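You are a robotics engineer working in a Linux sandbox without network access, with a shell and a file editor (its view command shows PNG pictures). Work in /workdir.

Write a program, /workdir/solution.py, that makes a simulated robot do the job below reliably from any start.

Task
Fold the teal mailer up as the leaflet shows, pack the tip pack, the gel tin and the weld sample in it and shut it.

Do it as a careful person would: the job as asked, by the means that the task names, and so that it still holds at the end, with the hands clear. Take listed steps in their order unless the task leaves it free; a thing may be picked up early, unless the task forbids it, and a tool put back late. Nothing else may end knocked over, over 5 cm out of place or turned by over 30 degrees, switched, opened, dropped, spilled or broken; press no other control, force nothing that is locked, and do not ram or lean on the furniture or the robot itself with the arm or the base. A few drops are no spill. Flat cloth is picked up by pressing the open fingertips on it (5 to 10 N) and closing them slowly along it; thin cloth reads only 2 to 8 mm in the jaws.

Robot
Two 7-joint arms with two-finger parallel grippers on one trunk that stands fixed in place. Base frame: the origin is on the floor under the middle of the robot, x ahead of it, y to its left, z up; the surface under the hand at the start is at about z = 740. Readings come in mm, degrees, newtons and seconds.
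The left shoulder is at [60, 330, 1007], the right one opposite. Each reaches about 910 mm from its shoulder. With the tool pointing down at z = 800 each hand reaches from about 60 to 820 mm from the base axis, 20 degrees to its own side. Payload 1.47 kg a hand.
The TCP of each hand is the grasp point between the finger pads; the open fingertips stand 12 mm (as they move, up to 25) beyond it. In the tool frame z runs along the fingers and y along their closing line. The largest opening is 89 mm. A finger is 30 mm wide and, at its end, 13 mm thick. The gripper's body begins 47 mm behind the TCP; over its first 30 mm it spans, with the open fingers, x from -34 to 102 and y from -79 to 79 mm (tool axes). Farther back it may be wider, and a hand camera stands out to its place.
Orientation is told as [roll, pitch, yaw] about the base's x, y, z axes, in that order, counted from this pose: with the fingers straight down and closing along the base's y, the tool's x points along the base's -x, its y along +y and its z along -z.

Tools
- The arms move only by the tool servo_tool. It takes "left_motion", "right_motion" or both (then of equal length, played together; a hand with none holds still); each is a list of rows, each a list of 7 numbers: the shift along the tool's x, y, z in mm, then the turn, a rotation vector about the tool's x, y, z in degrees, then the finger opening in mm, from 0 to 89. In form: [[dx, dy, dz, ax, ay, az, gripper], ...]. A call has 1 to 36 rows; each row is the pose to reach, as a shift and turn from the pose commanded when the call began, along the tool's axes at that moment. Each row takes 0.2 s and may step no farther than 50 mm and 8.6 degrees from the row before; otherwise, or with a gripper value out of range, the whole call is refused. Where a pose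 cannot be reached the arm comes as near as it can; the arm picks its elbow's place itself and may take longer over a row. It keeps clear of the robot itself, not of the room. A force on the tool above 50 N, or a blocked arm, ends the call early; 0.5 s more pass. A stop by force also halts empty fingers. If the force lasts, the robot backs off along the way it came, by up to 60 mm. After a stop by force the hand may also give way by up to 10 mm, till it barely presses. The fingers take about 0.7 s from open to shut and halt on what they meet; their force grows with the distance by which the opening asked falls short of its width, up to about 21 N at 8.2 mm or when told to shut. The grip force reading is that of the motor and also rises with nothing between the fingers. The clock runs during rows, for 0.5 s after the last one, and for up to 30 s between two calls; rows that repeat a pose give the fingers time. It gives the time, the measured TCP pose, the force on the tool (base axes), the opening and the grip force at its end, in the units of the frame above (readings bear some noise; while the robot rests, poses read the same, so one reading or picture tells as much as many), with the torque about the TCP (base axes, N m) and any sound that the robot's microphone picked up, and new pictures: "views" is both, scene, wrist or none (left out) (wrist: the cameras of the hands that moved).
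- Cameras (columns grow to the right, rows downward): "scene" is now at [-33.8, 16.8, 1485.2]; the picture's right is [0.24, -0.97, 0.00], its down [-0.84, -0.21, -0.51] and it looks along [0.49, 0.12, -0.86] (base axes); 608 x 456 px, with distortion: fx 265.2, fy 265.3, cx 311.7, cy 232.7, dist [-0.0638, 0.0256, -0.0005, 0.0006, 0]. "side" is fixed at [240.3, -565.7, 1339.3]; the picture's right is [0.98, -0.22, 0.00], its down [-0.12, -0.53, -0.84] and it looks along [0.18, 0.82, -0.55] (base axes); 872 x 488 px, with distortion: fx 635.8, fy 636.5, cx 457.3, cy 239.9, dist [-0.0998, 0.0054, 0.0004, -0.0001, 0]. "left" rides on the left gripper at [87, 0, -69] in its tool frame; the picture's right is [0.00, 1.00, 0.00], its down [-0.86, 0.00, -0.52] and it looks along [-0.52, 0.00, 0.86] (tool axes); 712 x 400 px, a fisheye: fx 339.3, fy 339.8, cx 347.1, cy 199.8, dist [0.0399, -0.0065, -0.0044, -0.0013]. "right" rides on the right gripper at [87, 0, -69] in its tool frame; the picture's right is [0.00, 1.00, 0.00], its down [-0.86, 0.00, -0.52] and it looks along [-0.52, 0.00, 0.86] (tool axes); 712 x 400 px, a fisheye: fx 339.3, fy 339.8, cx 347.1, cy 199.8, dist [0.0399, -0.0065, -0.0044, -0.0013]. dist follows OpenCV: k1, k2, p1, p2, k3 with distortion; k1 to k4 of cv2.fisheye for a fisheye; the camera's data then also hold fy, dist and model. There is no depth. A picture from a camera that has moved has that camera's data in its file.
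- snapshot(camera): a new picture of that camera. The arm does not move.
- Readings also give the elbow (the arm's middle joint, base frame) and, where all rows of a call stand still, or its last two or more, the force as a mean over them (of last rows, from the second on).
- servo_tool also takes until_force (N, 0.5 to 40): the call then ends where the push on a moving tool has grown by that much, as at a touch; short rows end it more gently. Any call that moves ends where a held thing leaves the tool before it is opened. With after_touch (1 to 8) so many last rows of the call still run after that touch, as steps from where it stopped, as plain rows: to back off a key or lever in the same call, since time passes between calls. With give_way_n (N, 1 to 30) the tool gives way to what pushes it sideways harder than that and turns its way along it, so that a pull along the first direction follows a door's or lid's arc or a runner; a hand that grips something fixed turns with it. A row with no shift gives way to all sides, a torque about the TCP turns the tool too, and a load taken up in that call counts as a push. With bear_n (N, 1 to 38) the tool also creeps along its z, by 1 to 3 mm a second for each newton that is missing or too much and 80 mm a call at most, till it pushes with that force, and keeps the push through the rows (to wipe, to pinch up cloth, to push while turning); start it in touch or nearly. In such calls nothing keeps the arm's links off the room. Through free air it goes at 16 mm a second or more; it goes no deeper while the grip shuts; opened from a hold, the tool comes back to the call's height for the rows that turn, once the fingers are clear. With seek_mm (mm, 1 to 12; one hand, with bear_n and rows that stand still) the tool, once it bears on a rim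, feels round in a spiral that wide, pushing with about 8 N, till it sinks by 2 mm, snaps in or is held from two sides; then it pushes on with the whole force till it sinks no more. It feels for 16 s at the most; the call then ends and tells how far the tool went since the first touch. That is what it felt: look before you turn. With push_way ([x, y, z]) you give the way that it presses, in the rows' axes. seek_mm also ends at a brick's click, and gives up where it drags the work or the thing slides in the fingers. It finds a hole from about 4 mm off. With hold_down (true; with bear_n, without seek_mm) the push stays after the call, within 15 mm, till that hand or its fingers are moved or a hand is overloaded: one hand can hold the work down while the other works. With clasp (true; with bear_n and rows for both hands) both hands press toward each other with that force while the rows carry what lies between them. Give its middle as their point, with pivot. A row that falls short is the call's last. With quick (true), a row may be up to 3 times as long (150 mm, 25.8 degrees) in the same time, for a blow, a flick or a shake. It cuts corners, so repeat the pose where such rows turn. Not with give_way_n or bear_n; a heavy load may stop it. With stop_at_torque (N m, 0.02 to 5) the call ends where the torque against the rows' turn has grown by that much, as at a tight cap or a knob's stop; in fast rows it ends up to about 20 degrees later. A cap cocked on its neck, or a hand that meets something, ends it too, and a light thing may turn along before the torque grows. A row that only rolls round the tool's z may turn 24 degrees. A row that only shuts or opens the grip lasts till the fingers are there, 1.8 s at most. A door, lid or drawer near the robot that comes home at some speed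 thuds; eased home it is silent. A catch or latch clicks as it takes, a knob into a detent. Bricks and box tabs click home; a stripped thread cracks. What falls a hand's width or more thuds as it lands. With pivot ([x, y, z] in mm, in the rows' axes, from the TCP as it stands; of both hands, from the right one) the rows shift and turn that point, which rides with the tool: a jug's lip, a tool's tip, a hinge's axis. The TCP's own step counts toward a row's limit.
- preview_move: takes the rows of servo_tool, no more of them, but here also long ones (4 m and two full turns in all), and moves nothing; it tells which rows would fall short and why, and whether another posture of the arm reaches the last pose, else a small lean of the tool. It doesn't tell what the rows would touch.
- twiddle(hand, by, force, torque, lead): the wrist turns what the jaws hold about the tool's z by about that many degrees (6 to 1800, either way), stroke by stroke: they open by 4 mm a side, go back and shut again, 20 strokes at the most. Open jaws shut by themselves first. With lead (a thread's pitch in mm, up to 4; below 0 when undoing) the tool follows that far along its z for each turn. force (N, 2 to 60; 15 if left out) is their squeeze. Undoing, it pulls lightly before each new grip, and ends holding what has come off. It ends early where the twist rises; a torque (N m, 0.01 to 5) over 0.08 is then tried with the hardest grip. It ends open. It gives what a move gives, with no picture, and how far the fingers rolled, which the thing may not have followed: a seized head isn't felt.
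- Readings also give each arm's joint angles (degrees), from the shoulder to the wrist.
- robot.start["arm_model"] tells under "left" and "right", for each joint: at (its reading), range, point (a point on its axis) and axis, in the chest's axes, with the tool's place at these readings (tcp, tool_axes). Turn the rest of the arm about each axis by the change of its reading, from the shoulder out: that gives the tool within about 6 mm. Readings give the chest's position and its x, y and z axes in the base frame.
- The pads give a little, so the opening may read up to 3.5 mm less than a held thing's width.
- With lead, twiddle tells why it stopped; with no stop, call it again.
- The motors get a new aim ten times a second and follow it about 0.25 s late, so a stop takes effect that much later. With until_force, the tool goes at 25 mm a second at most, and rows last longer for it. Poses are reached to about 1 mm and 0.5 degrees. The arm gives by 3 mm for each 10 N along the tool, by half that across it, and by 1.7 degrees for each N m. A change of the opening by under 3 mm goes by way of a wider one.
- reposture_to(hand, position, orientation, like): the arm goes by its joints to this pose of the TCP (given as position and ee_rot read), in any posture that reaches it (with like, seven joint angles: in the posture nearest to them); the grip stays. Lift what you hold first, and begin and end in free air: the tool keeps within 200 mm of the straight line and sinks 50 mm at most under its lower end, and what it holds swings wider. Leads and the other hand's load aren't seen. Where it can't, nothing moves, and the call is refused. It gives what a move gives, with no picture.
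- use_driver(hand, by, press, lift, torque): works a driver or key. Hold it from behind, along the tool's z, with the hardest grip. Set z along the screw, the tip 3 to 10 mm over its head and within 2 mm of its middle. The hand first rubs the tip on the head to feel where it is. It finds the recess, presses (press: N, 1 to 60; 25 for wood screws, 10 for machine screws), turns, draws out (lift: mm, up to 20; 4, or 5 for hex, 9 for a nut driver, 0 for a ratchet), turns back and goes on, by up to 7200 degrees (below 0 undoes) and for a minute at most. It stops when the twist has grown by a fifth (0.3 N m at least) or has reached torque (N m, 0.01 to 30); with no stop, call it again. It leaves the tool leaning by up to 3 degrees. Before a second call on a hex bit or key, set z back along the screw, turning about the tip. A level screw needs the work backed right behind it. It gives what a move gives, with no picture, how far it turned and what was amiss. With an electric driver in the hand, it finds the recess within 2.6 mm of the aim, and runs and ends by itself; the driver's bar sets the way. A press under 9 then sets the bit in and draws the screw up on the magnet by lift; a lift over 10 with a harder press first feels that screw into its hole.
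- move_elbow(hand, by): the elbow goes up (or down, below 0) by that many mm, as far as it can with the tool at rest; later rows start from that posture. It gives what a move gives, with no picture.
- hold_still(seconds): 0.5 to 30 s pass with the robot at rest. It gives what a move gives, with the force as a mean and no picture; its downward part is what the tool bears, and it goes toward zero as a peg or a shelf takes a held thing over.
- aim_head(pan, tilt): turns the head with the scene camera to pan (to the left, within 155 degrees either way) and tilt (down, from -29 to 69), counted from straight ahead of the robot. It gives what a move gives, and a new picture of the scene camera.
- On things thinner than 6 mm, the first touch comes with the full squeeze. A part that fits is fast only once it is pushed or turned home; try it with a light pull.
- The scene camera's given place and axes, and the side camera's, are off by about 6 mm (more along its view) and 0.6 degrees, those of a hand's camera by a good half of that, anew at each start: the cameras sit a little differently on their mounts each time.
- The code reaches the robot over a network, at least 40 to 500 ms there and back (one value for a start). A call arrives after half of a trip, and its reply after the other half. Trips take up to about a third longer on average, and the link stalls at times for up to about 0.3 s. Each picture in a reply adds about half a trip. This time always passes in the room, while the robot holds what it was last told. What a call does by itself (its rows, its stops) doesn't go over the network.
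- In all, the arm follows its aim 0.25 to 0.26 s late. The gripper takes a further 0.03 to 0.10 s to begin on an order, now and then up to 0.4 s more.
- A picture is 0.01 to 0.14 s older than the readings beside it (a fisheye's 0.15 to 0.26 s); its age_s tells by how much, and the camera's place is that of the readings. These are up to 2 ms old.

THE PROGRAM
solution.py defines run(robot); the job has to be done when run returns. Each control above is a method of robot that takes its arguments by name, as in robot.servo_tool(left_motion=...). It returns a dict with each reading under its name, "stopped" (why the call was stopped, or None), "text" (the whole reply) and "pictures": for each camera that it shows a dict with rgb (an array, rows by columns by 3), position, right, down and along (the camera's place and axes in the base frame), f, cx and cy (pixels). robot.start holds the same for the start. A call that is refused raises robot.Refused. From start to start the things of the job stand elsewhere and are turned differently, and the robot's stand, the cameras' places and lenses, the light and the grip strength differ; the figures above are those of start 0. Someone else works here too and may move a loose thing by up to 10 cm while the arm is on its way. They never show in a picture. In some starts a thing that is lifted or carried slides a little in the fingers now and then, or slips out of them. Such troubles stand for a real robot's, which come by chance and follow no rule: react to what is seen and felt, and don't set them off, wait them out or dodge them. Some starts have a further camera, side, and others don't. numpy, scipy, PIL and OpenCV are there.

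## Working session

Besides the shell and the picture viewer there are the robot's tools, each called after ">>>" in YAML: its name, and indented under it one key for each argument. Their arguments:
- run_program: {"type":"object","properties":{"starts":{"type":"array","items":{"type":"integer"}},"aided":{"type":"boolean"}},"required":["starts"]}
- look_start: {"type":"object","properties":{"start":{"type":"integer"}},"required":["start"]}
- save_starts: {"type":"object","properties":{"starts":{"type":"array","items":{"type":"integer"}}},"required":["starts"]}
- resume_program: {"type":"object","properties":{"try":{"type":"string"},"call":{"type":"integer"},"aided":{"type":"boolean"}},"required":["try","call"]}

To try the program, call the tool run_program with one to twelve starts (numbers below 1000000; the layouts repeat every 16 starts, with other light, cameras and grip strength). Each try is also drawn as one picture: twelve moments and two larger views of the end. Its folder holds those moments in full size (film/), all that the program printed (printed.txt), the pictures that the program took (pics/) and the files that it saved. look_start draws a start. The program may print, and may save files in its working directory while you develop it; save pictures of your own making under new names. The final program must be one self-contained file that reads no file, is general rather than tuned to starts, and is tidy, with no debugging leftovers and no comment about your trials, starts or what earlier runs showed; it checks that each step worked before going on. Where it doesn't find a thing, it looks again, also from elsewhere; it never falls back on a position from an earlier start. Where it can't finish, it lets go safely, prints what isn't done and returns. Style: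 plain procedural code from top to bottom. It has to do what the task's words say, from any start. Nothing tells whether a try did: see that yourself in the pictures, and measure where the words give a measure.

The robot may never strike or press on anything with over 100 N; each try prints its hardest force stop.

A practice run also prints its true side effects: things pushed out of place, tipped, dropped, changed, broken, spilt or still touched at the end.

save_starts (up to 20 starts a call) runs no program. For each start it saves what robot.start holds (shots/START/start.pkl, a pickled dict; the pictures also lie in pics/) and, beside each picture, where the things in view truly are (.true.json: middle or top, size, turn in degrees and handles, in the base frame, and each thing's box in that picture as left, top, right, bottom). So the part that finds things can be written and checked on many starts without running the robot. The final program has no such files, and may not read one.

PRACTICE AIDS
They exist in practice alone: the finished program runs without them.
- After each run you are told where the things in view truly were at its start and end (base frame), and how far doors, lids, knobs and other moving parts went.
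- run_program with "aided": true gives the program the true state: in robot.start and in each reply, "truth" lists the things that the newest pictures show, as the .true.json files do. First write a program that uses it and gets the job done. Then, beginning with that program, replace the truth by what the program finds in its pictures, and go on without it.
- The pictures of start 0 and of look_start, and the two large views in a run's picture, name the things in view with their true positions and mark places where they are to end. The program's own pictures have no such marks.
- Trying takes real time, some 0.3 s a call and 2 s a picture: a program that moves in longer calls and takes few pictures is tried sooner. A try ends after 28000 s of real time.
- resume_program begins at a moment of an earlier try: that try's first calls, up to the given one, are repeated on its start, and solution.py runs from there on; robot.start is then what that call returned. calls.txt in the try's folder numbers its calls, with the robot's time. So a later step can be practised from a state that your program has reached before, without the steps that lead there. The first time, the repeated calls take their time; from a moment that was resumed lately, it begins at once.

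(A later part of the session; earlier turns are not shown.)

View /workdir/v.png

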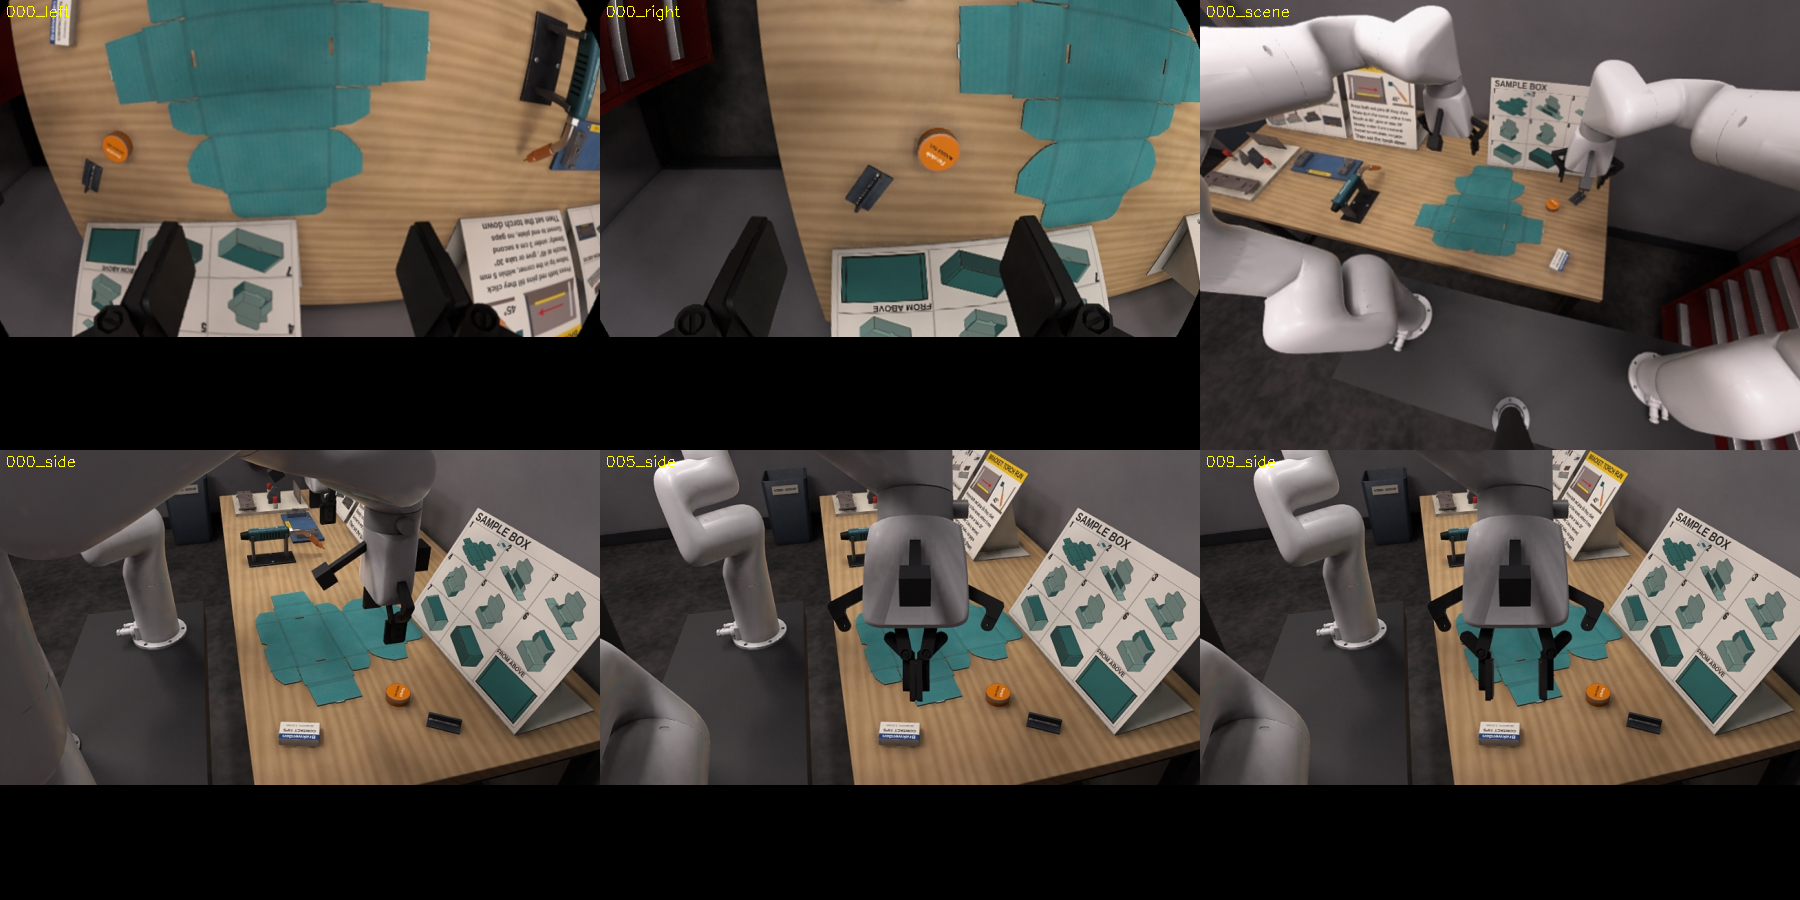

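```bash
cd /workdir && ls && cat dev/lib.py
```

```text
__pycache__
dev
kin.py
lay.py
lg
mk.sh
off.py
pics
rs
runs
shots
solution.py
start0
t1.py
t2.py
t3.py
t4.py
tmp
tools.py
v.png
import numpy as np, cv2, pickle, time, re
from scipy.spatial.transform import Rotation as Rot
np.set_printoptions(precision=1, suppress=True, linewidth=200)
R0 = np.diag([-1., 1., -1.])
HANDS = ('left', 'right')
S = {}
def rot_of(rpy): return Rot.from_euler('xyz', rpy, degrees=True).as_matrix() @ R0
def rpy_of(R): return Rot.from_matrix(R @ R0).as_euler('xyz', degrees=True)
def turn(axis, deg):
    a = np.array(axis, float); return Rot.from_rotvec(a / np.linalg.norm(a) * np.radians(deg)).as_matrix()
def meas(h): r = S['r']; return np.array(r[h + '_position']), rot_of(r[h + '_ee_rot'])
LOG = open('log.txt', 'w', buffering=1)
def print(*a): LOG.write(' '.join(str(x) for x in a) + '\n')
class Abort(Exception): pass
def run(robot):
    init(robot)
    try: main(robot)
    except Abort:
        print('ABORT'); st('', 'left'); st('', 'right'); angles('abort', ('side', 'scene'))
def init(robot):
    S['robot'] = robot; S['start'] = robot.start; S['r'] = robot.start; S['n'] = 0; S['truth'] = {}
    for h in HANDS:
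        S[h] = meas(h) + (min(89., robot.start[h + '_grip_width']),)
    note(robot.start)
def note(r):
    if 'left_position' in r: S['r'] = r
    S.setdefault('heard', []).extend(l for l in r.get('text', '').split('\n') if 'heard' in l)
    for t in r.get('truth', []) or []: S['truth'][t['name']] = t
    return r
def rows_between(a, b, n):
    rv = Rot.from_matrix(a[1].T @ b[1]).as_rotvec()
    return [(a[0] + (b[0] - a[0]) * k / n, a[1] @ Rot.from_rotvec(rv * k / n).as_matrix(), a[2] + (b[2] - a[2]) * k / n) for k in range(1, n + 1)]
def move(left=None, right=None, step=40., astep=8., **kw):
    ways = {h: (w if isinstance(w, list) else [w]) for h, w in zip(HANDS, (left, right)) if w is not None}
    m = max(len(w) for w in ways.values())
    last = {h: S[h] for h in ways}; rows = {h: [] for h in ways}
    for i in range(m):
        nxt = {}
        for h, w in ways.items():
            q = w[min(i, len(w) - 1)]
            nxt[h] = (np.array(q[0], float) if q[0] is not None else last[h][0], q[1] if q[1] is not None else last[h][1], q[2] if q[2] is not None else last[h][2])
        n = max(max(np.linalg.norm(nxt[h][0] - last[h][0]) / step, np.degrees(Rot.from_matrix(last[h][1].T @ nxt[h][1]).magnitude()) / astep) for h in ways)
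        n = max(1, int(np.ceil(n - 1e-6)))
        for h in ways: rows[h] += rows_between(last[h], nxt[h], n)
        last = nxt
    total = len(next(iter(rows.values())))
    for s in range(0, total, 36):
        args = {}
        for h in ways:
            p, R, _ = S[h]
            args[h + '_motion'] = [[*(R.T @ (q[0] - p)).tolist(), *Rot.from_matrix(R.T @ q[1]).as_rotvec(degrees=True).tolist(), float(np.clip(q[2], 0, 89))] for q in rows[h][s:s + 36]]
        r = note(S['robot'].servo_tool(**args, **kw)); S['n'] += 1
        for h in ways:
            S[h] = rows[h][s:s + 36][-1]
            p, R = meas(h)
            err = np.linalg.norm(p - S[h][0]); aerr = np.degrees(Rot.from_matrix(R.T @ S[h][1]).magnitude())
            if r['stopped'] or 'out of reach' in r['text'] or 'bear_n' in kw:
                if 'out of reach' in r['text'] or 'passed its limit' in r['text'] or not ('until_force' in kw or 'bear_n' in kw):
                    print('  !!', h, 'err', round(err, 1), round(aerr, 1), r['stopped'][:60] if r['stopped'] else extra(r)[:300])
                    if S.get('strict', True) and 'held thing' not in r['text']: raise Abort()
                S[h] = (p, R, S[h][2])
        if r['stopped'] and 'held thing' in r['stopped'] and not S.get('watch'):
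            k = s + int(re.search(r'row (\d+)', r['stopped']).group(1)) - 1
            return move(**{h: rows[h][min(k, total - 1):] for h in ways}, step=45, astep=8.4, **kw)
        if r['stopped']:
            if 'as much as was asked' not in r['stopped']: print('  stop:', r['stopped'][:120])
            break
    return r
def extra(r):
    skip = ('clock', 'left_', 'right_', 'chest', 'head')
    return ' | '.join(l for l in r['text'].split('\n') if not l.startswith(skip) and 'joints allow' not in l)
def repose(h, p, R, like=None):
    kw = {} if like is None else {'like': list(like)}
    r = note(S['robot'].reposture_to(hand=h, position=[float(x) for x in p], orientation=rpy_of(R).tolist(), **kw))
    S[h] = meas(h) + (S[h][2],)
    return r
def snap(cam, name=None):
    r = note(S['robot'].snapshot(camera=cam)); pic = r['pictures'][cam]
    if name: pickle.dump(pic, open(name + '.pkl', 'wb'))
    return pic
def show(tag, h):
    r = S['r']; print(tag, h, 'p', np.array(r[h + '_position']), 'rot', r[h + '_ee_rot'], 'F', r[h + '_contact_force'], 'g', r[h + '_grip_width'], 'q', np.round(r[h + '_joint angles']).astype(int), extra(r))
def angles(tag='', cams=('side',)):
    S['truth'] = {}
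    for c in cams: snap(c)
    T = S['truth']
    print(tag, {n[12:]: round(t['now']) for n, t in T.items() if 'now' in t and abs(t['now']) > 0.6}, [T['teal mailer'][k] for k in ('centre', 'yaw', 'tilt')] if 'teal mailer' in T else '')
def frame():
    t = S['truth']['teal mailer']
    S['O'] = np.array([t['centre'][0], t['centre'][1], 740.]); S['M'] = turn([0, 0, 1], t['yaw'])
def W(u, v, z): return S['O'] + S['M'] @ np.array([u, v, z], float)
def tipoff(g): return float(np.sqrt(55 ** 2 - (g / 2 - 8.1) ** 2) - 29.7)
def tool(z, x):
    """orientation from finger direction and camera side, in the mailer frame"""
    z = np.array(z, float); z /= np.linalg.norm(z); x = np.array(x, float); x -= z * (x @ z); x /= np.linalg.norm(x)
    return S['M'] @ np.column_stack([x, np.cross(z, x), z])
def at(p, R, g=0., off=(0, 0, 0)):
    """pose that puts the point off (tool axes, from the middle of the fingertips) at p (mailer frame)"""
    return (W(*p) - R @ (np.array(off, float) + [0, 0, tipoff(g)]), R, g)
def shift(h, d): return (S[h][0] + S['M'] @ np.array(d, float), S[h][1], S[h][2])
def where(h, off=(0, 0, 0)):
    p, R = meas(h); return S['M'].T @ (p + R @ (np.array(off, float) + [0, 0, tipoff(S[h][2])]) - S['O'])
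def force(h): return S['M'].T @ np.array(S['r'][h + '_contact_force'])
def st(tag, h, off=(0,0,0)): print(tag, h, 'tip', where(h, off), 'F', force(h), 'q', np.round(S['r'][h + '_joint angles']).astype(int), 'sw%d' % swivel(h, fk(h, S['r'][h + '_joint angles'])[2]), (S['r']['stopped'] or '')[:18], S['r'].get('sound', ''))
def settle(h, goal=None, tol=0.5, n=3):
    goal = goal or S[h]
    for _ in range(n):
        e = goal[0] - meas(h)[0]
        if np.linalg.norm(e) < tol: break
        move(**{h: (S[h][0] + e, S[h][1], S[h][2])})
def press(h, f, way=(0, 0, -1), n=3, **kw):
    return move(**{h: [S[h]] * n}, bear_n=f, push_way=list(S[h][1].T @ S['M'] @ np.array(way, float)), **kw)
def mean_force(h, s=1.5):
    r = note(S['robot'].hold_still(seconds=s)); return np.round(force(h), 2).tolist()

def yaw_now(): return np.degrees(np.arctan2(S['M'][1, 0], S['M'][0, 0]))
def drag(h, goal, yaw, x=(0, -1, 0), uv=(0, 25), f=12, tol=6):
    for it in range(8):
        d = np.array([*goal, 740.]) - S['O']; da = (yaw - yaw_now() + 180) % 360 - 180
        print('drag err', d, round(da, 1))
        if np.linalg.norm(d) < tol and abs(da) < 7: break
        R = tool([0, 0, -1], x)
        move(**{h: at((*uv, 10), R, 89)})
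        move(**{h: at((*uv, -5), R, 89)}, until_force=4, step=3); press(h, f)
        c = W(*uv, 0); c1 = np.array([*goal, 740.]) + turn([0, 0, 1], yaw) @ [*uv, 0]
        d = (c1 - c) * 1.4; d *= min(1, 70 / np.linalg.norm(d))
        move(**{h: (S[h][0] + d, turn([0, 0, 1], np.clip(da * 1.4, -30, 30)) @ R, 89)}, step=6, astep=3, bear_n=f); st('dragged', h)
        move(**{h: shift(h, (0, 0, 30))})
        snap(h); frame()
    move(**{h: shift(h, (0, 0, 60))})

UP = np.array([0, 0, 1.])
def across(n, phi, cam):
    """fingers closing along n, leaning by phi so that the finger on the n side rises"""
    a = np.radians(phi); n = np.array(n, float)
    return tool(n * np.sin(a) - UP * np.cos(a), cam), n * np.cos(a) + UP * np.sin(a), n * np.sin(a) - UP * np.cos(a)
def pinch_pose(h0, n, L, phi, cam, sink, slack, d=4.):
    R, y, z = across(n, phi, cam); n = np.array(n, float); h0 = np.array(h0, float)
    piv = h0 - n * (d + 9) + UP * 3.2
    b = piv + z * 0.8 - (h0 + UP * 0.5)
    s = -b @ y + np.sqrt((b @ y) ** 2 - b @ b + L * L); g = s - 9
    p, R, _ = at(piv + z * 0.8 + y * (9 + g / 2) - UP * sink, R, g + max(slack, 0))
    return p, R, g + slack
def G(h): return S['r'][h + '_grip_width'], S['r'][h + '_grip_force'], S['r'][h + '_ft_torque']

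def changed(n, a):
    old = S.setdefault('seen', {}).get(n, 0)
    if abs(a - old) > 1.2: S['seen'][n] = a
    return abs(a - old) > 1.2
def ang():
    T = {t['name']: t for t in S['r'].get('truth', []) or []}
    return ({n[12:]: round(t['now']) for n, t in T.items() if 'now' in t and changed(n, t['now'])}, [T['teal mailer'][k] for k in ('centre', 'yaw', 'tilt')] if 'teal mailer' in T else '')

SHOULDER = {'left': np.array([60., 330.]), 'right': np.array([60., -330.])}
def wrap(a): return (a + 180) % 360 - 180
def swing(z):
    k = np.cross(-UP, z); s = np.linalg.norm(k)
    return np.eye(3) if s < 1e-9 else Rot.from_rotvec(k / s * np.arctan2(s, -z[2])).as_matrix()
def heading(h, p, R):
    """azimuth of the camera side, unwrapped so that it never points at the arm's own shoulder"""
    x = swing(R[:, 2]).T @ R[:, 0]; w = (p - 247 * R[:, 2])[:2] - SHOULDER[h]
    az = np.degrees(np.arctan2(w[1], w[0])); return az + wrap(np.degrees(np.arctan2(x[1], x[0])) - az)
def path(h, a, b):
    ya, yb = heading(h, *a[:2]), heading(h, *b[:2]); out = []
    n = int(abs(yb - ya) // 45) + 1
    for t in np.arange(1, n + 1) / n:
        z = a[1][:, 2] * (1 - t) + b[1][:, 2] * t; z /= np.linalg.norm(z)
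        out.append((a[0] * (1 - t) + b[0] * t, swing(z) @ turn(UP, ya + (yb - ya) * t + 180) @ R0, a[2] * (1 - t) + b[2] * t))
    return out
def travel(h, goal, over=None, **kw):
    """up to the height over, across, and down to the goal"""
    a = S[h]; goal = (np.array(goal[0], float), goal[1], goal[2])
    if over is None: return move(**{h: path(h, a, goal)}, **kw)
    hi = lambda q: (np.array([q[0][0], q[0][1], max(q[0][2], 740 + over)]), q[1], q[2])
    return move(**{h: [hi(a)] + path(h, hi(a), hi(goal)) + [goal]}, **kw)
def lift(h, d): return move(**{h: (S[h][0] + UP * d, None, None)})
def log(tag, h):
    a, c = ang(); q = np.round(S['r'][h + '_joint angles']).astype(int); old = S.get('centre'); S['centre'] = c
    print(tag, h[0], np.round(where(h)).astype(int), 'F', force(h), 'g', G(h)[0], 'oth', np.round(force('left' if h == 'right' else 'right')).astype(int), a or '', c if c != old else '', q if abs(q).max() > 168 else '', ''.join(S.pop('heard', [])))
def PP(h0, n, phi, cam, b, g, sink):
    R, y, z = across(n, phi, cam); n = np.array(n, float)
    piv = np.array(h0, float) - n * b + UP * 3.2
    return at(piv + z * 0.8 + y * (9 + g / 2) - UP * sink, R, g)
def pinch(h, h0, n, cam, L, top=40, sink=11, b=31):
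    Q = lambda phi, g, s, sq=0: (PP(h0, n, phi, cam, b, g, s)[0] + off, across(n, phi, cam)[0], g - sq)
    off = np.zeros(3)
    travel(h, Q(-2, 89, -60)); move(**{h: Q(-2, 89, -5)}); settle(h)
    off = S[h][0] - PP(h0, n, -2, cam, b, 89, -5)[0]
    move(**{h: Q(-2, 89, sink)}, step=2); log('down', h)
    e = PP(h0, n, -2, cam, b, 89, 0)[0] - meas(h)[0]; print('lat', e); e[2] = 0; off = off + e
    g0 = L + b - 9
    move(**{h: [Q(-2, g, sink) for g in (86, 83)] + [Q(-2, g0, sink, s) for s in (0, 3, 6, 9, 12, 12)]}); log('sq', h)
    def gap(phi):
        a = np.radians(phi); return b * np.cos(a) + np.sqrt(L * L - (b * np.sin(a) + 2.) ** 2) - 9
    move(**{h: [Q(phi, gap(phi), sink, 12) for phi in np.arange(1, top + 1, 3.)]}); log('roll', h)
    snap(h)
    p, R, g = meas(h) + (S[h][2],)
    move(**{h: [(p + UP * 3, R, g + 12), (p + UP * 12, R, 89), (p + UP * 12, R, 89), (p + UP * 80, R, 89)]})
    angles('free', (h,)); frame()

def bear(h, f, tol=2., n=5):
    """lower or raise the hand till it presses down with f"""
    k = 3.5
    for _ in range(n):
        f0 = force(h)[2]
        if abs(f - f0) < tol: break
        d = np.clip((f - f0) / k, -5, 4); lift(h, -d)
        if f0 > 2 and force(h)[2] > 2 and abs(d) > .8: k = np.clip((force(h)[2] - f0) / d, 1.2, 6)
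    return k
def pinch(h, h0, n, cam, L, top=40, N=20, b=31, feed=6, sq=10):
    off = np.zeros(3)
    Q = lambda phi, g, s, sq=0: (PP(h0, n, phi, cam, b, g, s)[0] + off, across(n, phi, cam)[0], g - sq)
    g0 = L + b - 9; b += 4
    travel(h, Q(-2, 89, -60)); move(**{h: Q(-2, 89, -5)}); settle(h)
    off = S[h][0] - PP(h0, n, -2, cam, b, 89, -5)[0]
    move(**{h: Q(-2, 89, 2)}, step=2); log('down', h); b -= 4
    move(**{h: Q(-2, g0, 2)}); log('meet', h)
    k = bear(h, N); log('press %.1f' % k, h)
    off = off + S[h][0] - Q(-2, g0, 0)[0]
    move(**{h: [Q(-2, g0, 0, sq)] * 3}); log('sq', h)
    def gap(phi):
        a = np.radians(phi); return b * np.cos(a) + np.sqrt(L * L - (b * np.sin(a) + 2.) ** 2) - 9
    S['watch'] = True
    move(**{h: [Q(phi, gap(phi), 0, sq + feed * phi / top) for phi in np.arange(1, top + 1, 3.)]}); log('roll', h)
    S['watch'] = False
    snap(h)
    p, R, g = meas(h) + (S[h][2],)
    move(**{h: [(p + UP * 3, R, g + 12), (p + UP * 12, R, 89), (p + UP * 12, R, 89), (p + UP * 80, R, 89)]})
    angles('free', (h,)); frame()

def leaning(lean, cam):
    """tool whose wrist is displaced by lean = (deg toward u, deg toward v)"""
    return tool([-np.tan(np.radians(lean[0])), -np.tan(np.radians(lean[1])), -1], cam)
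def lowest(R, g):
    return min((R @ [x, y, 0])[2] for x in (-13, 13) for y in (-g / 2 - 6, g / 2 + 6))
def hold(h, uv, R, g=0., f=20., z=2.7, over=None):
    c = np.array([*uv, z - lowest(R, g)])
    travel(h, at(c + [0, 0, 40], R, g), over); move(**{h: at(c + [0, 0, 4], R, g)}, step=15); move(**{h: at(c - [0, 0, 2], R, g)}, step=3)
    bear(h, f, 3); log('hold', h)
def park(h, over=None):
    travel(h, ([380, 330 if h == 'left' else -200, 1100], rot_of([0, 0, 90 if h == 'left' else -90]), S[h][2]), over)

from scipy.optimize import least_squares
def rodrigues(a, t):
    K = np.array([[0, -a[2], a[1]], [a[2], 0, -a[0]], [-a[1], a[0], 0]]); return np.eye(3) + np.sin(t) * K + (1 - np.cos(t)) * K @ K
def fk(h, q):
    st = S['start']; m = st['arm_model'][h]; R = np.array(st['chest axes'], float).T; t = np.array(st['chest position'], float); pts = []
    for i in range(7):
        a = np.array(m['axis'][i]); c = np.array(m['point'][i]); pts.append(R @ c + t)
        Q = rodrigues(a / np.linalg.norm(a), np.radians(q[i] - m['at'][i])); t = t + R @ (c - Q @ c); R = R @ Q
    return R @ m['tcp'] + t, R @ np.array(m['tool_axes']).T, np.array(pts)
def swivel(h, pts):
    d = pts[5] - pts[0]; d /= np.linalg.norm(d); side = np.cross(UP, d); side /= np.linalg.norm(side); e = pts[3] - pts[0]
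    return np.degrees(np.arctan2(e @ side, e @ np.cross(d, side))) * (1 if h == 'left' else -1)
def ik(h, p, R, out=15., seed=None):
    s = 1 if h == 'right' else -1
    w = (p - 247 * R[:, 2])[:2] - SHOULDER[h]; az = np.degrees(np.arctan2(w[1], w[0]))
    lim = np.array(S['start']['arm_model'][h]['range'])
    q0 = np.array([s * az, 15, 0, 120, 0, 45, s * (az - heading(h, p, R))]) if seed is None else np.array(seed, float)
    def res(q):
        a, Q, pts = fk(h, q)
        return np.r_[a - p, 3 * Rot.from_matrix(R.T @ Q).as_rotvec(degrees=True), .1 * (swivel(h, pts) - out)]
    r = least_squares(res, np.clip(q0, lim[:, 0] + 3, lim[:, 1] - 3), bounds=(lim[:, 0] + 2, lim[:, 1] - 2), max_nfev=40)
    q = r.x; twin = np.r_[wrap(q[0] + 180), -q[1], wrap(q[2] + 180), q[3:]]
    return min(q, twin, key=lambda q: max(abs(q[0]), abs(q[2]))), np.linalg.norm(r.fun[:6])
def posture(h, goal=None, out=15.):
    p, R, g = goal or S[h]; q, err = ik(h, p, R, out)
    r = note(S['robot'].reposture_to(hand=h, position=[float(x) for x in p], orientation=rpy_of(R).tolist(), like=q.tolist()))
    S[h] = meas(h) + (S[h][2],); print('posture', h, round(err, 1), np.round(r[h + '_joint angles']).astype(int))

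def hover(h, goal, out=15., over=290):
    high = lambda q: (np.array([q[0][0], q[0][1], max(q[0][2], 740 + over)]), q[1], q[2])
    if S[h][0][2] < 739 + over or abs(S[h][2] - goal[2]) > 1: move(**{h: [high(S[h]), (None, None, goal[2])]})
    posture(h, high(goal), out); move(**{h: goal})
def checkpoint(name):
    pickle.dump({k: v for k, v in S.items() if k not in ('robot', 'start', 'r')} | {'start': {k: v for k, v in S['start'].items() if k != 'pictures'}, 'clock': S['r']['clock']}, open('cp_%s.pkl' % name, 'wb'))
    print('== checkpoint', name, S['r']['clock'])
def stages(robot, *fns):
    skip = False
    if 'RESUME' in globals():
        import base64; S.update(pickle.loads(base64.b64decode(RESUME[1]))); skip = True
    for f in fns:
        if not skip:
            f(robot); note(robot.hold_still(seconds=.5)); checkpoint(f.__name__)
        elif f.__name__ == RESUME[0]: skip = False

def mirrored(half): return half + [(-u, v) for u, v in half[::-1]]
PANELS = {'base': (None, (0, 0), 0, mirrored([(93.2, -51.5), (93.2, 51.5)])),
          'front wall': ('base', (0, -1), 51.5, mirrored([(90, -51.5), (90, -109.5), (10, -109.5), (7, -102.5), (0, -99.5)])),
          'back wall': ('base', (0, 1), 51.5, mirrored([(90, 51.5), (90, 109.4)])),
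          'lid': ('back wall', (0, 1), 109.4, mirrored([(82, 109.4), (82, 209)])),
          'tuck flap': ('lid', (0, 1), 209, mirrored([(78, 209), (78, 242), (73, 255), (60, 260)]))}
for s, side in ((1, 'right'), (-1, 'left')):
    flip = lambda pts, e=1: [(s * u, e * v) for u, v in pts]
    for e, end in ((-1, 'front'), (1, 'back')):
        PANELS[f'{side} {end} ear'] = (end + ' wall', (s, 0), 90, flip([(90, 55), (138, 55), (138, 92), (112, 106), (90, 107)], e))
    PANELS[side + ' outer wall'] = ('base', (s, 0), 93.2, flip([(93.2, -52), (151, -52), (151, 52), (93.2, 52)]))
    PANELS[side + ' wall top'] = (side + ' outer wall', (s, 0), 151, flip([(151, -50), (158, -50), (158, 50), (151, 50)]))
    PANELS[side + ' inner wall'] = (side + ' wall top', (s, 0), 158, flip([(158, -48.5), (215, -45.5), (215, 45.5), (158, 48.5)]))
    PANELS[side + ' lid wing'] = ('lid', (s, 0), 82, flip([(82, 110), (100, 117), (113, 129), (131.5, 153), (131.5, 185), (82, 202)]))
def placed(name, pts, folds):
    """points of a panel of the flat blank, folded by the given angles, in the mailer frame"""
    P = np.column_stack([np.array(pts, float), np.zeros(len(pts))])
    while name != 'base':
        parent, n, d, _ = PANELS[name]; n = np.array([*n, 0.])
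        P = (P - n * d) @ rodrigues(np.cross(n, UP), np.radians(folds.get(name, 0))).T + n * d; name = parent
    return P + UP * 1.35
```

```bash
cd /workdir && cat dev/s1.py && cat dev/m.py && cat mk.sh rs lg
```

```text
FRONT = np.array([0, -1., 0])
def pad(R, g, n):
    """tool offset of the pad edge of the finger on the n side"""
    return np.array([0, np.sign(R[:, 1] @ S['M'] @ np.array(n, float)) * g / 2, 0])
def polar(h0, n, th, r):
    a = np.radians(th); return np.array(h0, float) + r * (np.cos(a) * np.array(n, float) + np.sin(a) * UP)
def edge_lift(h, h0, n, L, cam, top, F=7., g=50, over=150):
    n = np.array(n, float); R = across(n, -6, cam)[0]; A = pad(R, g, n); e = polar(h0, n, 0, L + 5)
    travel(h, at(e + UP * 50, R, g, A), over); move(**{h: at(e + UP * 4, R, g, A)}, step=20); settle(h)
    move(**{h: shift(h, (0, 0, -4))}, step=2); bear(h, 3, 1.2); st('table', h, A)
    for i in range(10):
        f = force(h) @ n
        if f > F: break
        move(**{h: shift(h, -n * (8 if i == 0 else np.clip((F + 1.5 - f) / 1.5, 2, 4)))}, step=2); st('in', h, A)
    c = S['M'].T @ (S[h][0] + R @ (A + [0, 0, tipoff(g)]) - S['O']); r = (c - h0) @ n; c0 = c - n * r
    move(**{h: [at(polar(c0, n, th, r), R, g, A) for th in np.arange(2, top + 1, 2.)]}); st('arc', h, A); print(ang())
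    move(**{h: shift(h, n * 30 + UP * 10)}); log('free', h)
def first(robot):
    frame(); S['u0'] = u0 = 45
    travel('right', ([400, -200, 1000], rot_of([0, 0, -90]), 50))
    Rh = leaning((-30, 15), (0, 1, 0))
    travel('left', at((u0, 80, 150), Rh, 0)); posture('left', out=35)
    hold('left', (u0, 80), Rh)
    edge_lift('right', np.array([u0, 51.5, 0]), FRONT, 161, (-1, 0, 0), 50)
    S['O'] = S['O'] + S['M'] @ [0, 1.5, 0]
def second(robot):
    h = 'right'; g = 89; u0 = S['u0']; R = across(FRONT, 0, (-1, 0, 0))[0]; A = pad(R, g, FRONT); h0 = (u0, 51.5, 0)
    move(right=[at((u0, -120, 120), R, g, A), at((u0, -120, 18), R, g, A)])
    move(right=[at(polar(h0, FRONT, th, 158) - UP * 22, R, g, A) for th in np.arange(15, 55, 3.)]); log('arc', h)
    c = polar(h0, FRONT, 48, 103)
    move(right=[at(c + [0, -1, 12], R, 60), at(c + [0, 0, 6], R, 20)] + [at(c + [0, 0, 6], R, 0)] * 3, step=8); log('grasp', h)
    lift('left', 120); move(left=shift('left', (-200, 0, 100))); log('let', h)
def carry(robot):
    h = 'right'; u0 = S['u0']
    move(right=at((u0, -51.5, 5), S[h][1], 0), step=10); lift(h, 35)
    S['O'] = np.array([360, 240, 740.]); S['M'] = turn(UP, -90); R = across(FRONT, 0, (-1, 0, 0))[0]
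    move(right=at((u0, -51.5, 40), R, 0), step=15, astep=4); log('carried', h)
    move(right=at((u0, -51.5, 5), R, 0), step=10); log('down', h); snap('right'); frame()
def sweep(h0, n, th, L, d):
    """where the pad's lower edge is when it has pushed the panel to th"""
    if th < 90: return polar(h0, n, th, L) + np.array(n) * 1.4 - UP * (L - d) * np.sin(np.radians(th))
    return polar(h0, n, th, d) + polar((0, 0, 0), n, th - 90, 1.4)
def watch(robot, tag, n=1, dt=1):
    for i in range(n): note(robot.hold_still(seconds=dt)); print(tag, S['r']['clock'], ang())

def corner(R, n):
    """tool offset of the closed fingertips' corner that leads along n"""
    d = R.T @ S['M'] @ np.array(n, float)
    return np.array([0, 9 * np.sign(d[1]), 0]) if abs(d[1]) > abs(d[0]) else np.array([15 * np.sign(d[0]), 0, 0])
def face(h0, n, th, d): return polar(h0, n, th, d) + polar((0, 0, 0), n, th - 90, 1.4)

def front(robot):
    h = 'right'; u0 = S['u0']; h0 = (u0, -51.5, 1.3)
    Rh = leaning((-30, 20), (0, 1, 0))
    travel('left', at((u0, 36, 150), Rh, 0)); posture('left', out=35)
    hold('left', (u0, 36), Rh)
    move(right=[(None, None, 40)] * 2 + [(S[h][0] + UP * 65, None, 40)])
    R = leaning((0, -20), (-1, 0, 0)); A = corner(R, -FRONT)
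    move(right=[at((u0, -110, 70), R, 0, A), at((u0, -110, 30), R, 0, A), at((u0, -110, 30), R, 0, A)])
    move(right=[at(face(h0, FRONT, th, 46), R, 0, A) for th in np.arange(50, 151, 10.)]); log('pushed', h)
    watch(robot, 'held', 1, 10)
    move(right=[at(face(h0, FRONT, th, 46), R, 0, A) for th in np.arange(150, 59, -10.)]); log('free', h)
    move(right=shift(h, (0, -10, 80)))
    hold('right', (185, 0), leaning((10, 0), (1, 0, 0)), 50, 25, over=130)
    lift('left', 150)
def back(robot):
    h = 'left'; n = -FRONT; u = 30; h0 = (u, 51.5, 1.3)
    lean = lambda th: leaning((-10, np.interp(th, [30, 90], [0, 25])), (-1, 0, 0))
    R = lean(0); A = corner(R, FRONT)
    travel(h, at((u, 262, 130), R, 0, A), 200); move(left=at((u, 262, 45), R, 0, A)); log('behind', h)
    way = [at(sweep(h0, n, th, 205, 180) - UP * max(0, 60 - th) / 4, lean(th), 0, A) for th in np.arange(20, 66, 5.)]
    way += [at(face(h0, n, th, np.interp(th, [70, 100], [178, 160])), lean(th), 0, A) for th in np.arange(70, 131, 5.)]
    move(left=way); log('up', h); watch(robot, 'held', 1, 2); R = lean(90)
    move(left=[at(face(h0, n, th, 160), R, 0, A) for th in (120, 110, 105)]); log('eased', h)
    move(left=at(face(h0, n, 103, 85), R, 0, A), step=20); log('slid', h)
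    move(left=[at(face(h0, n, th, 85), R, 0, A) for th in np.arange(105, 141, 5.)]); log('over', h)
    move(left=[at(face(h0, n, th, d), R, 0, A) for th, d in ((141, 70), (143, 55), (148, 50), (150, 50))]); log('pushed', h)
    watch(robot, 'held', 1, 10)
    move(left=[at(face(h0, n, th, d), R, 0, A) for th, d in ((140, 50), (130, 50), (120, 55), (110, 55), (100, 55), (90, 55), (80, 55), (70, 65))]); log('free', h)
    move(left=shift(h, (0, 40, 180))); lift('right', 100); angles('back', ('right', 'left')); frame()
def side_of(h): return 1 if h == 'right' else -1
def other(h): return 'left' if h == 'right' else 'right'

def facing(h): return (-.36, -1, 0) if h == 'left' else (0, -1, 0)
def hold_base(h, f=25):
    s = side_of(h); R = leaning((12 * s, 0), facing(h))
    hover(h, at((54 * s, -10, 170), R, 0), 10 if h == 'left' else 25)
    hold(h, (54 * s, -10), R, 0, f)
def hold_flap(h):
    s = side_of(h); R = leaning((22 * s, 0), (s, 0, 0))
    hover(h, at((140 * s, -8, 110), R, 50), 10); hold(h, (132 * s, -8), R, 50, 25)
def let_go(h):
    move(**{h: [(None, None, 15), (None, None, 30), (None, None, 30), (S[h][0] + UP * 100, None, 30)]})
def touch(p, R, d):
    """closed fingertips whose leading corner along d lies in the plane through p"""
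    d = np.array(d, float); t = R.T @ S['M'] @ d
    return at(np.array(p) - d * (15 * abs(t[0]) + 7 * abs(t[1]) + 1.4), R, 0)
def ear_pose(s, e, al, R, z):
    a = np.radians(al); r = np.interp(al, [0, 40, 85, 95, 125], [42, 42, 31, 31, 40])
    return touch((s * (90 + r * np.cos(a)), e * (52.5 - r * np.sin(a)), z), R, (-s * np.sin(a), -e * np.cos(a), 0))
def ear(h, e, a0, top, R, z, wait):
    s = side_of(h); P = lambda al: ear_pose(s, e, al, R(al), z); p = P(a0)
    travel(h, (p[0] + S['M'] @ [35 * s, 0, 30], p[1], 0), 100); move(**{h: p}); log('by ear', h)
    move(**{h: [P(al) for al in np.arange(a0 + 10, top + 1, 10)]}); log('ear', h)
    if wait: note(S['robot'].hold_still(seconds=wait))
    move(**{h: [P(al) for al in np.arange(top, 94, -10.)] + [P(min(top, 95))]}); move(**{h: [shift(h, (25 * s, 0, 0)), shift(h, (70 * s, -10, 60))]}); log('free', h)
def ears(h):
    s = side_of(h); hold_base(other(h)); R = leaning((38 * s, 0), (s, 0, 0))
    hover(h, at((180 * s, 70, 100), R, 0), 10)
    ear(h, 1, -30, 80, lambda al: R, 22, 0)
    R = leaning((25 * s, -22 if s > 0 else -20), facing(h))
    hover(h, at((180 * s, 0, 120), R, 0), 0 if h == 'left' else 35)
    ear(h, 1, 17, 147, lambda al: R, 18, 5)
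    ear(h, -1, -23, 147, lambda al: leaning((s * np.interp(al, [20, 90], [30, 15]), 0), facing(h)), 16, 5); angles('ears', (h,)); frame()
def ears_r(robot): ears('right'); lift('left', 150)
def ears_l(robot):
    move(left=shift('left', (-120, 0, 0))); ears('left')
def side_wall(h):
    s = side_of(h); n = np.array([s, 0, 0.]); g = 40; v = -10; h0 = np.array([93.2 * s, v, 0])
    Rl = lambda lean: leaning((lean * s, 0), FRONT)
    outer = lambda p, lean, g: at(p, Rl(lean), g, pad(Rl(lean), g, n))
    R = Rl(6); A = pad(R, g, n); e = polar(h0, n, 0, 131)
    travel(h, outer(e + UP * 50, 6, g), 100); move(**{h: outer(e + UP * 4, 6, g)}, step=20); settle(h)
    move(**{h: shift(h, (0, 0, -4))}, step=2); bear(h, 3, 1.2); st('table', h, A)
    for i in range(10):
        f = force(h) @ n
        if f > 4.5: break
        move(**{h: shift(h, -n * (8 if i == 0 else 2))}, step=2); st('in', h, A)
    c = S['M'].T @ (S[h][0] + R @ (A + [0, 0, tipoff(g)]) - S['O']); r = (c - h0) @ n - 60; c0 = c - n * r
    for a in (0, 33):
        move(**{h: [outer(polar(c0, n, th, r), 6 + th / 6, g) for th in np.arange(a + 3, a + 34, 3.)]}); log('lifted', h)
    note(S['robot'].hold_still(seconds=2))
    move(**{h: [outer(polar(c0, n, 62, r + 8), 17, g), outer(polar(c0, n, 45, r + 14), 18, g), outer(polar(c0, n, 25, r + 14), 20, g), outer((222 * s, v, 8), 20, g)]}, step=10); log('released', h); snap(h)
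    move(**{h: [outer((u * s, v, z), 20, g) for u, z in ((203, 8), (192, 20), (182, 31), (172, 37), (166, 39))]}, step=8); log('scooped', h)
    move(**{h: [outer((166 * s, v, 39), 20, x) for x in (30, 20, 10, 3)] + [(None, None, 0)] * 3}); log('grasped', h)
    held = lambda th, lean, g=0: outer(polar(polar(h0 + UP * 1.35, n, th, 58), n, 90 - lean, 33) + n * 1.4, lean, g)
    move(**{h: [held(th, np.interp(th, [10, 90], [20, 5])) for th in np.arange(10, 51, 5.)]}); log('half', h)
    move(**{h: [held(th, np.interp(th, [10, 90], [20, 5])) for th in np.arange(55, 96, 5.)]}); log('up', h)
    note(S['robot'].hold_still(seconds=4)); snap(h)
    if S['truth']['teal mailer ' + h + ' outer wall']['now'] < 40: raise Abort()
    move(**{h: [held(th, np.interp(th, [50, 90], [15, 5])) for th in np.arange(90, 54, -5.)] + [(None, None, 16)] * 3}); log('opened', h)
    move(**{h: [shift(h, (13 * s, 0, 50)), shift(h, (55 * s, 0, 50))]}); log('off', h); snap(h)
def side_over(h):
    s = side_of(h); n = np.array([s, 0, 0.]); v = -10
    Rl = lambda lean: leaning((lean * s, 0), FRONT)
    outer = lambda p, lean, g: at(p, Rl(lean), g, pad(Rl(lean), g, n))
    inner = lambda p, lean, g: at(p, Rl(lean), g, pad(Rl(lean), g, -n))
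    move(**{h: [inner((190 * s, v, 125), 15, 10), inner((185 * s, v, 76), 15, 10), inner((150 * s, v, 74), 20, 30), inner((125 * s, v, 78), 20, 40), inner((101 * s, v, 80), 20, 50)]}, step=15); log('upright', h)
    for u, z in ((85, 77), (75, 70), (68, 62)):
        move(**{h: inner((u * s, v, z), 20, 55)}, step=4); log('break', h)
    move(**{h: inner((55 * s, v, 62), 20, 55)}, step=6); log('over', h)
    move(**{h: [outer((u * s, v, z), lean, g) for u, z, lean, g in ((97, 45, 20, 47), (97, 39, 12, 43), (98, 35, 3, 38), (100, 30, -7, 31))]}, step=5, astep=3); log('down', h)
    move(**{h: [outer((99 * s, v, 29), -8, x) for x in (25, 19, 13, 7, 7)]}); log('pinch', h)
    move(**{h: [at((90 * s, v, 30), Rl(0), 4)] * 2}, astep=3); log('shut', h)
    for i in range(3):
        move(**{h: shift(h, (0, 0, -4))}, step=2); log('tug', h)
        if 'click' in S['r']['text'] or force(h)[2] > 25: break
    move(**{h: [(None, None, 25)] * 3 + [at((90 * s, v, 75), Rl(0), 25), at((90 * s, v, 75), Rl(6), 0)] + [(None, None, 0)] * 2}); log('off', h)
    move(**{h: at((90 * s, v, 63), Rl(6), 0)}, step=5); bear(h, 10); log('top', h)
    move(**{h: at((90 * s, v, 110), Rl(6), 30)}); angles('side', (h,)); frame()
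def hold_side(h):
    s = side_of(h); R = leaning((0, 0), FRONT); P = lambda z, g: at((89.7 * s, -30, z), R, g)
    move(**{h: [P(80, 30), P(32, 30)]}, step=15); move(**{h: [P(32, 15), P(32, 0), P(32, 0), P(32, 0)]}); bear(h, 5); log('hold', h)
def restore(robot):
    h = 'left'; s = side_of(h); hold_flap('right'); angles('held', (h,)); frame()
    R = leaning((15 * s, 0), facing(h)); P = lambda v, z: touch((60 * s, v, z), R, (0, 1, 0))
    travel(h, P(-75, 90), 110); move(**{h: P(-70, 42)}); move(**{h: P(-49, 42)}, step=8); log('front', h); note(robot.hold_still(seconds=3)); move(**{h: P(-70, 42)}, step=8); log('free', h)
    R = leaning((10 * s, 0), facing(h)); P = lambda v, z: touch((40 * s, v, z), R, (0, -1, 0))
    move(**{h: [shift(h, (0, 0, 100)), P(-60, 290), P(125, 290), P(115, 200)]}); angles('behind', ('right', 'side'))
    move(**{h: P(33, 200)}, step=15); log('back', h); note(robot.hold_still(seconds=3)); move(**{h: P(100, 200)}, step=15); log('free', h)
    move(**{h: [P(100, 290), shift(h, (150 * s, 0, 90)), shift(h, (150 * s, -110, 40))]})
    hover(h, at((210 * s, -10, 130), leaning((6 * s, 0), FRONT), 40), 0); angles('restored', (h,)); frame()
def side_r(robot):
    hold_side('left'); hover('right', at((210, -10, 130), leaning((6, 0), FRONT), 40), 25); angles('held', ('right',)); frame(); side_wall('right')
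def over_r(robot): side_over('right')

def side_l(robot): side_wall('left')
def over_l(robot): side_over('left')
def probe(robot):
    h = 'left'; s = -1; R = leaning((8 * s, 0), FRONT)
    def top(f):
        move(left=at((90 * s, -5, 75), R, 0)); move(left=at((90 * s, -5, 63), R, 0), step=5)
        for x in f: bear(h, x); log('top', h)
        move(left=at((90 * s, -5, 85), R, 0)); log('off', h)
    R2 = leaning((20 * s, 0), facing(h)); P = lambda v, z: touch((60 * s, v, z), R2, (0, 1, 0))
    top((8, 16))
    move(left=[P(-40, 90), P(-68, 90), P(-68, 42)]); move(left=P(-49, 42), step=8); log('front', h); move(left=[P(-68, 42), P(-68, 90)], step=15); log('free', h)
    top((8, 16))
    move(left=at((-90, 10, 120), leaning((-15, 0), FRONT), 89)); angles('end', ('left',))
def main(robot): stages(robot, first, second, carry, front, back, ears_r, ears_l, restore, side_l, over_l, side_r, over_r)
#!/bin/bash
cd /workdir; cat dev/lib.py "${@/#/dev/}" > solution.py; python3 -m py_compile solution.py
#!/usr/bin/env python3
# rs RUN STAGE : append the checkpoint to solution.py and tell the call to resume from
import sys,glob,pickle,base64,re
d=sorted(glob.glob('/workdir/runs/%03d_*'%int(sys.argv[1])))[0]; raw=open(f'{d}/cp_{sys.argv[2]}.pkl','rb').read(); t=pickle.loads(raw)['clock']
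c=[(abs(float(l.split()[1])-t),int(l.split()[0])) for l in open(d+'/calls.txt') if 'hold_still' in l]
open('/workdir/solution.py','a').write('\nRESUME = (%r, %r)\n'%(sys.argv[2],base64.b64encode(raw).decode()))
print('try',d.split('/')[-1],'call',min(c))
#!/bin/bash
d=$(ls -d /workdir/runs/* | tail -${1:-1}); for x in $d; do echo "== $x"; sed -e "s/'//g; s/right /R /g; s/left /L /g; s/ wall//g; s/front/fr/g; s/back/bk/g; s/\[\[/[/; s/\.0\([],]\)/\1/g; s/: /:/g; s/  */ /g" $x/log.txt | cut -c1-${W:-260}; done
```

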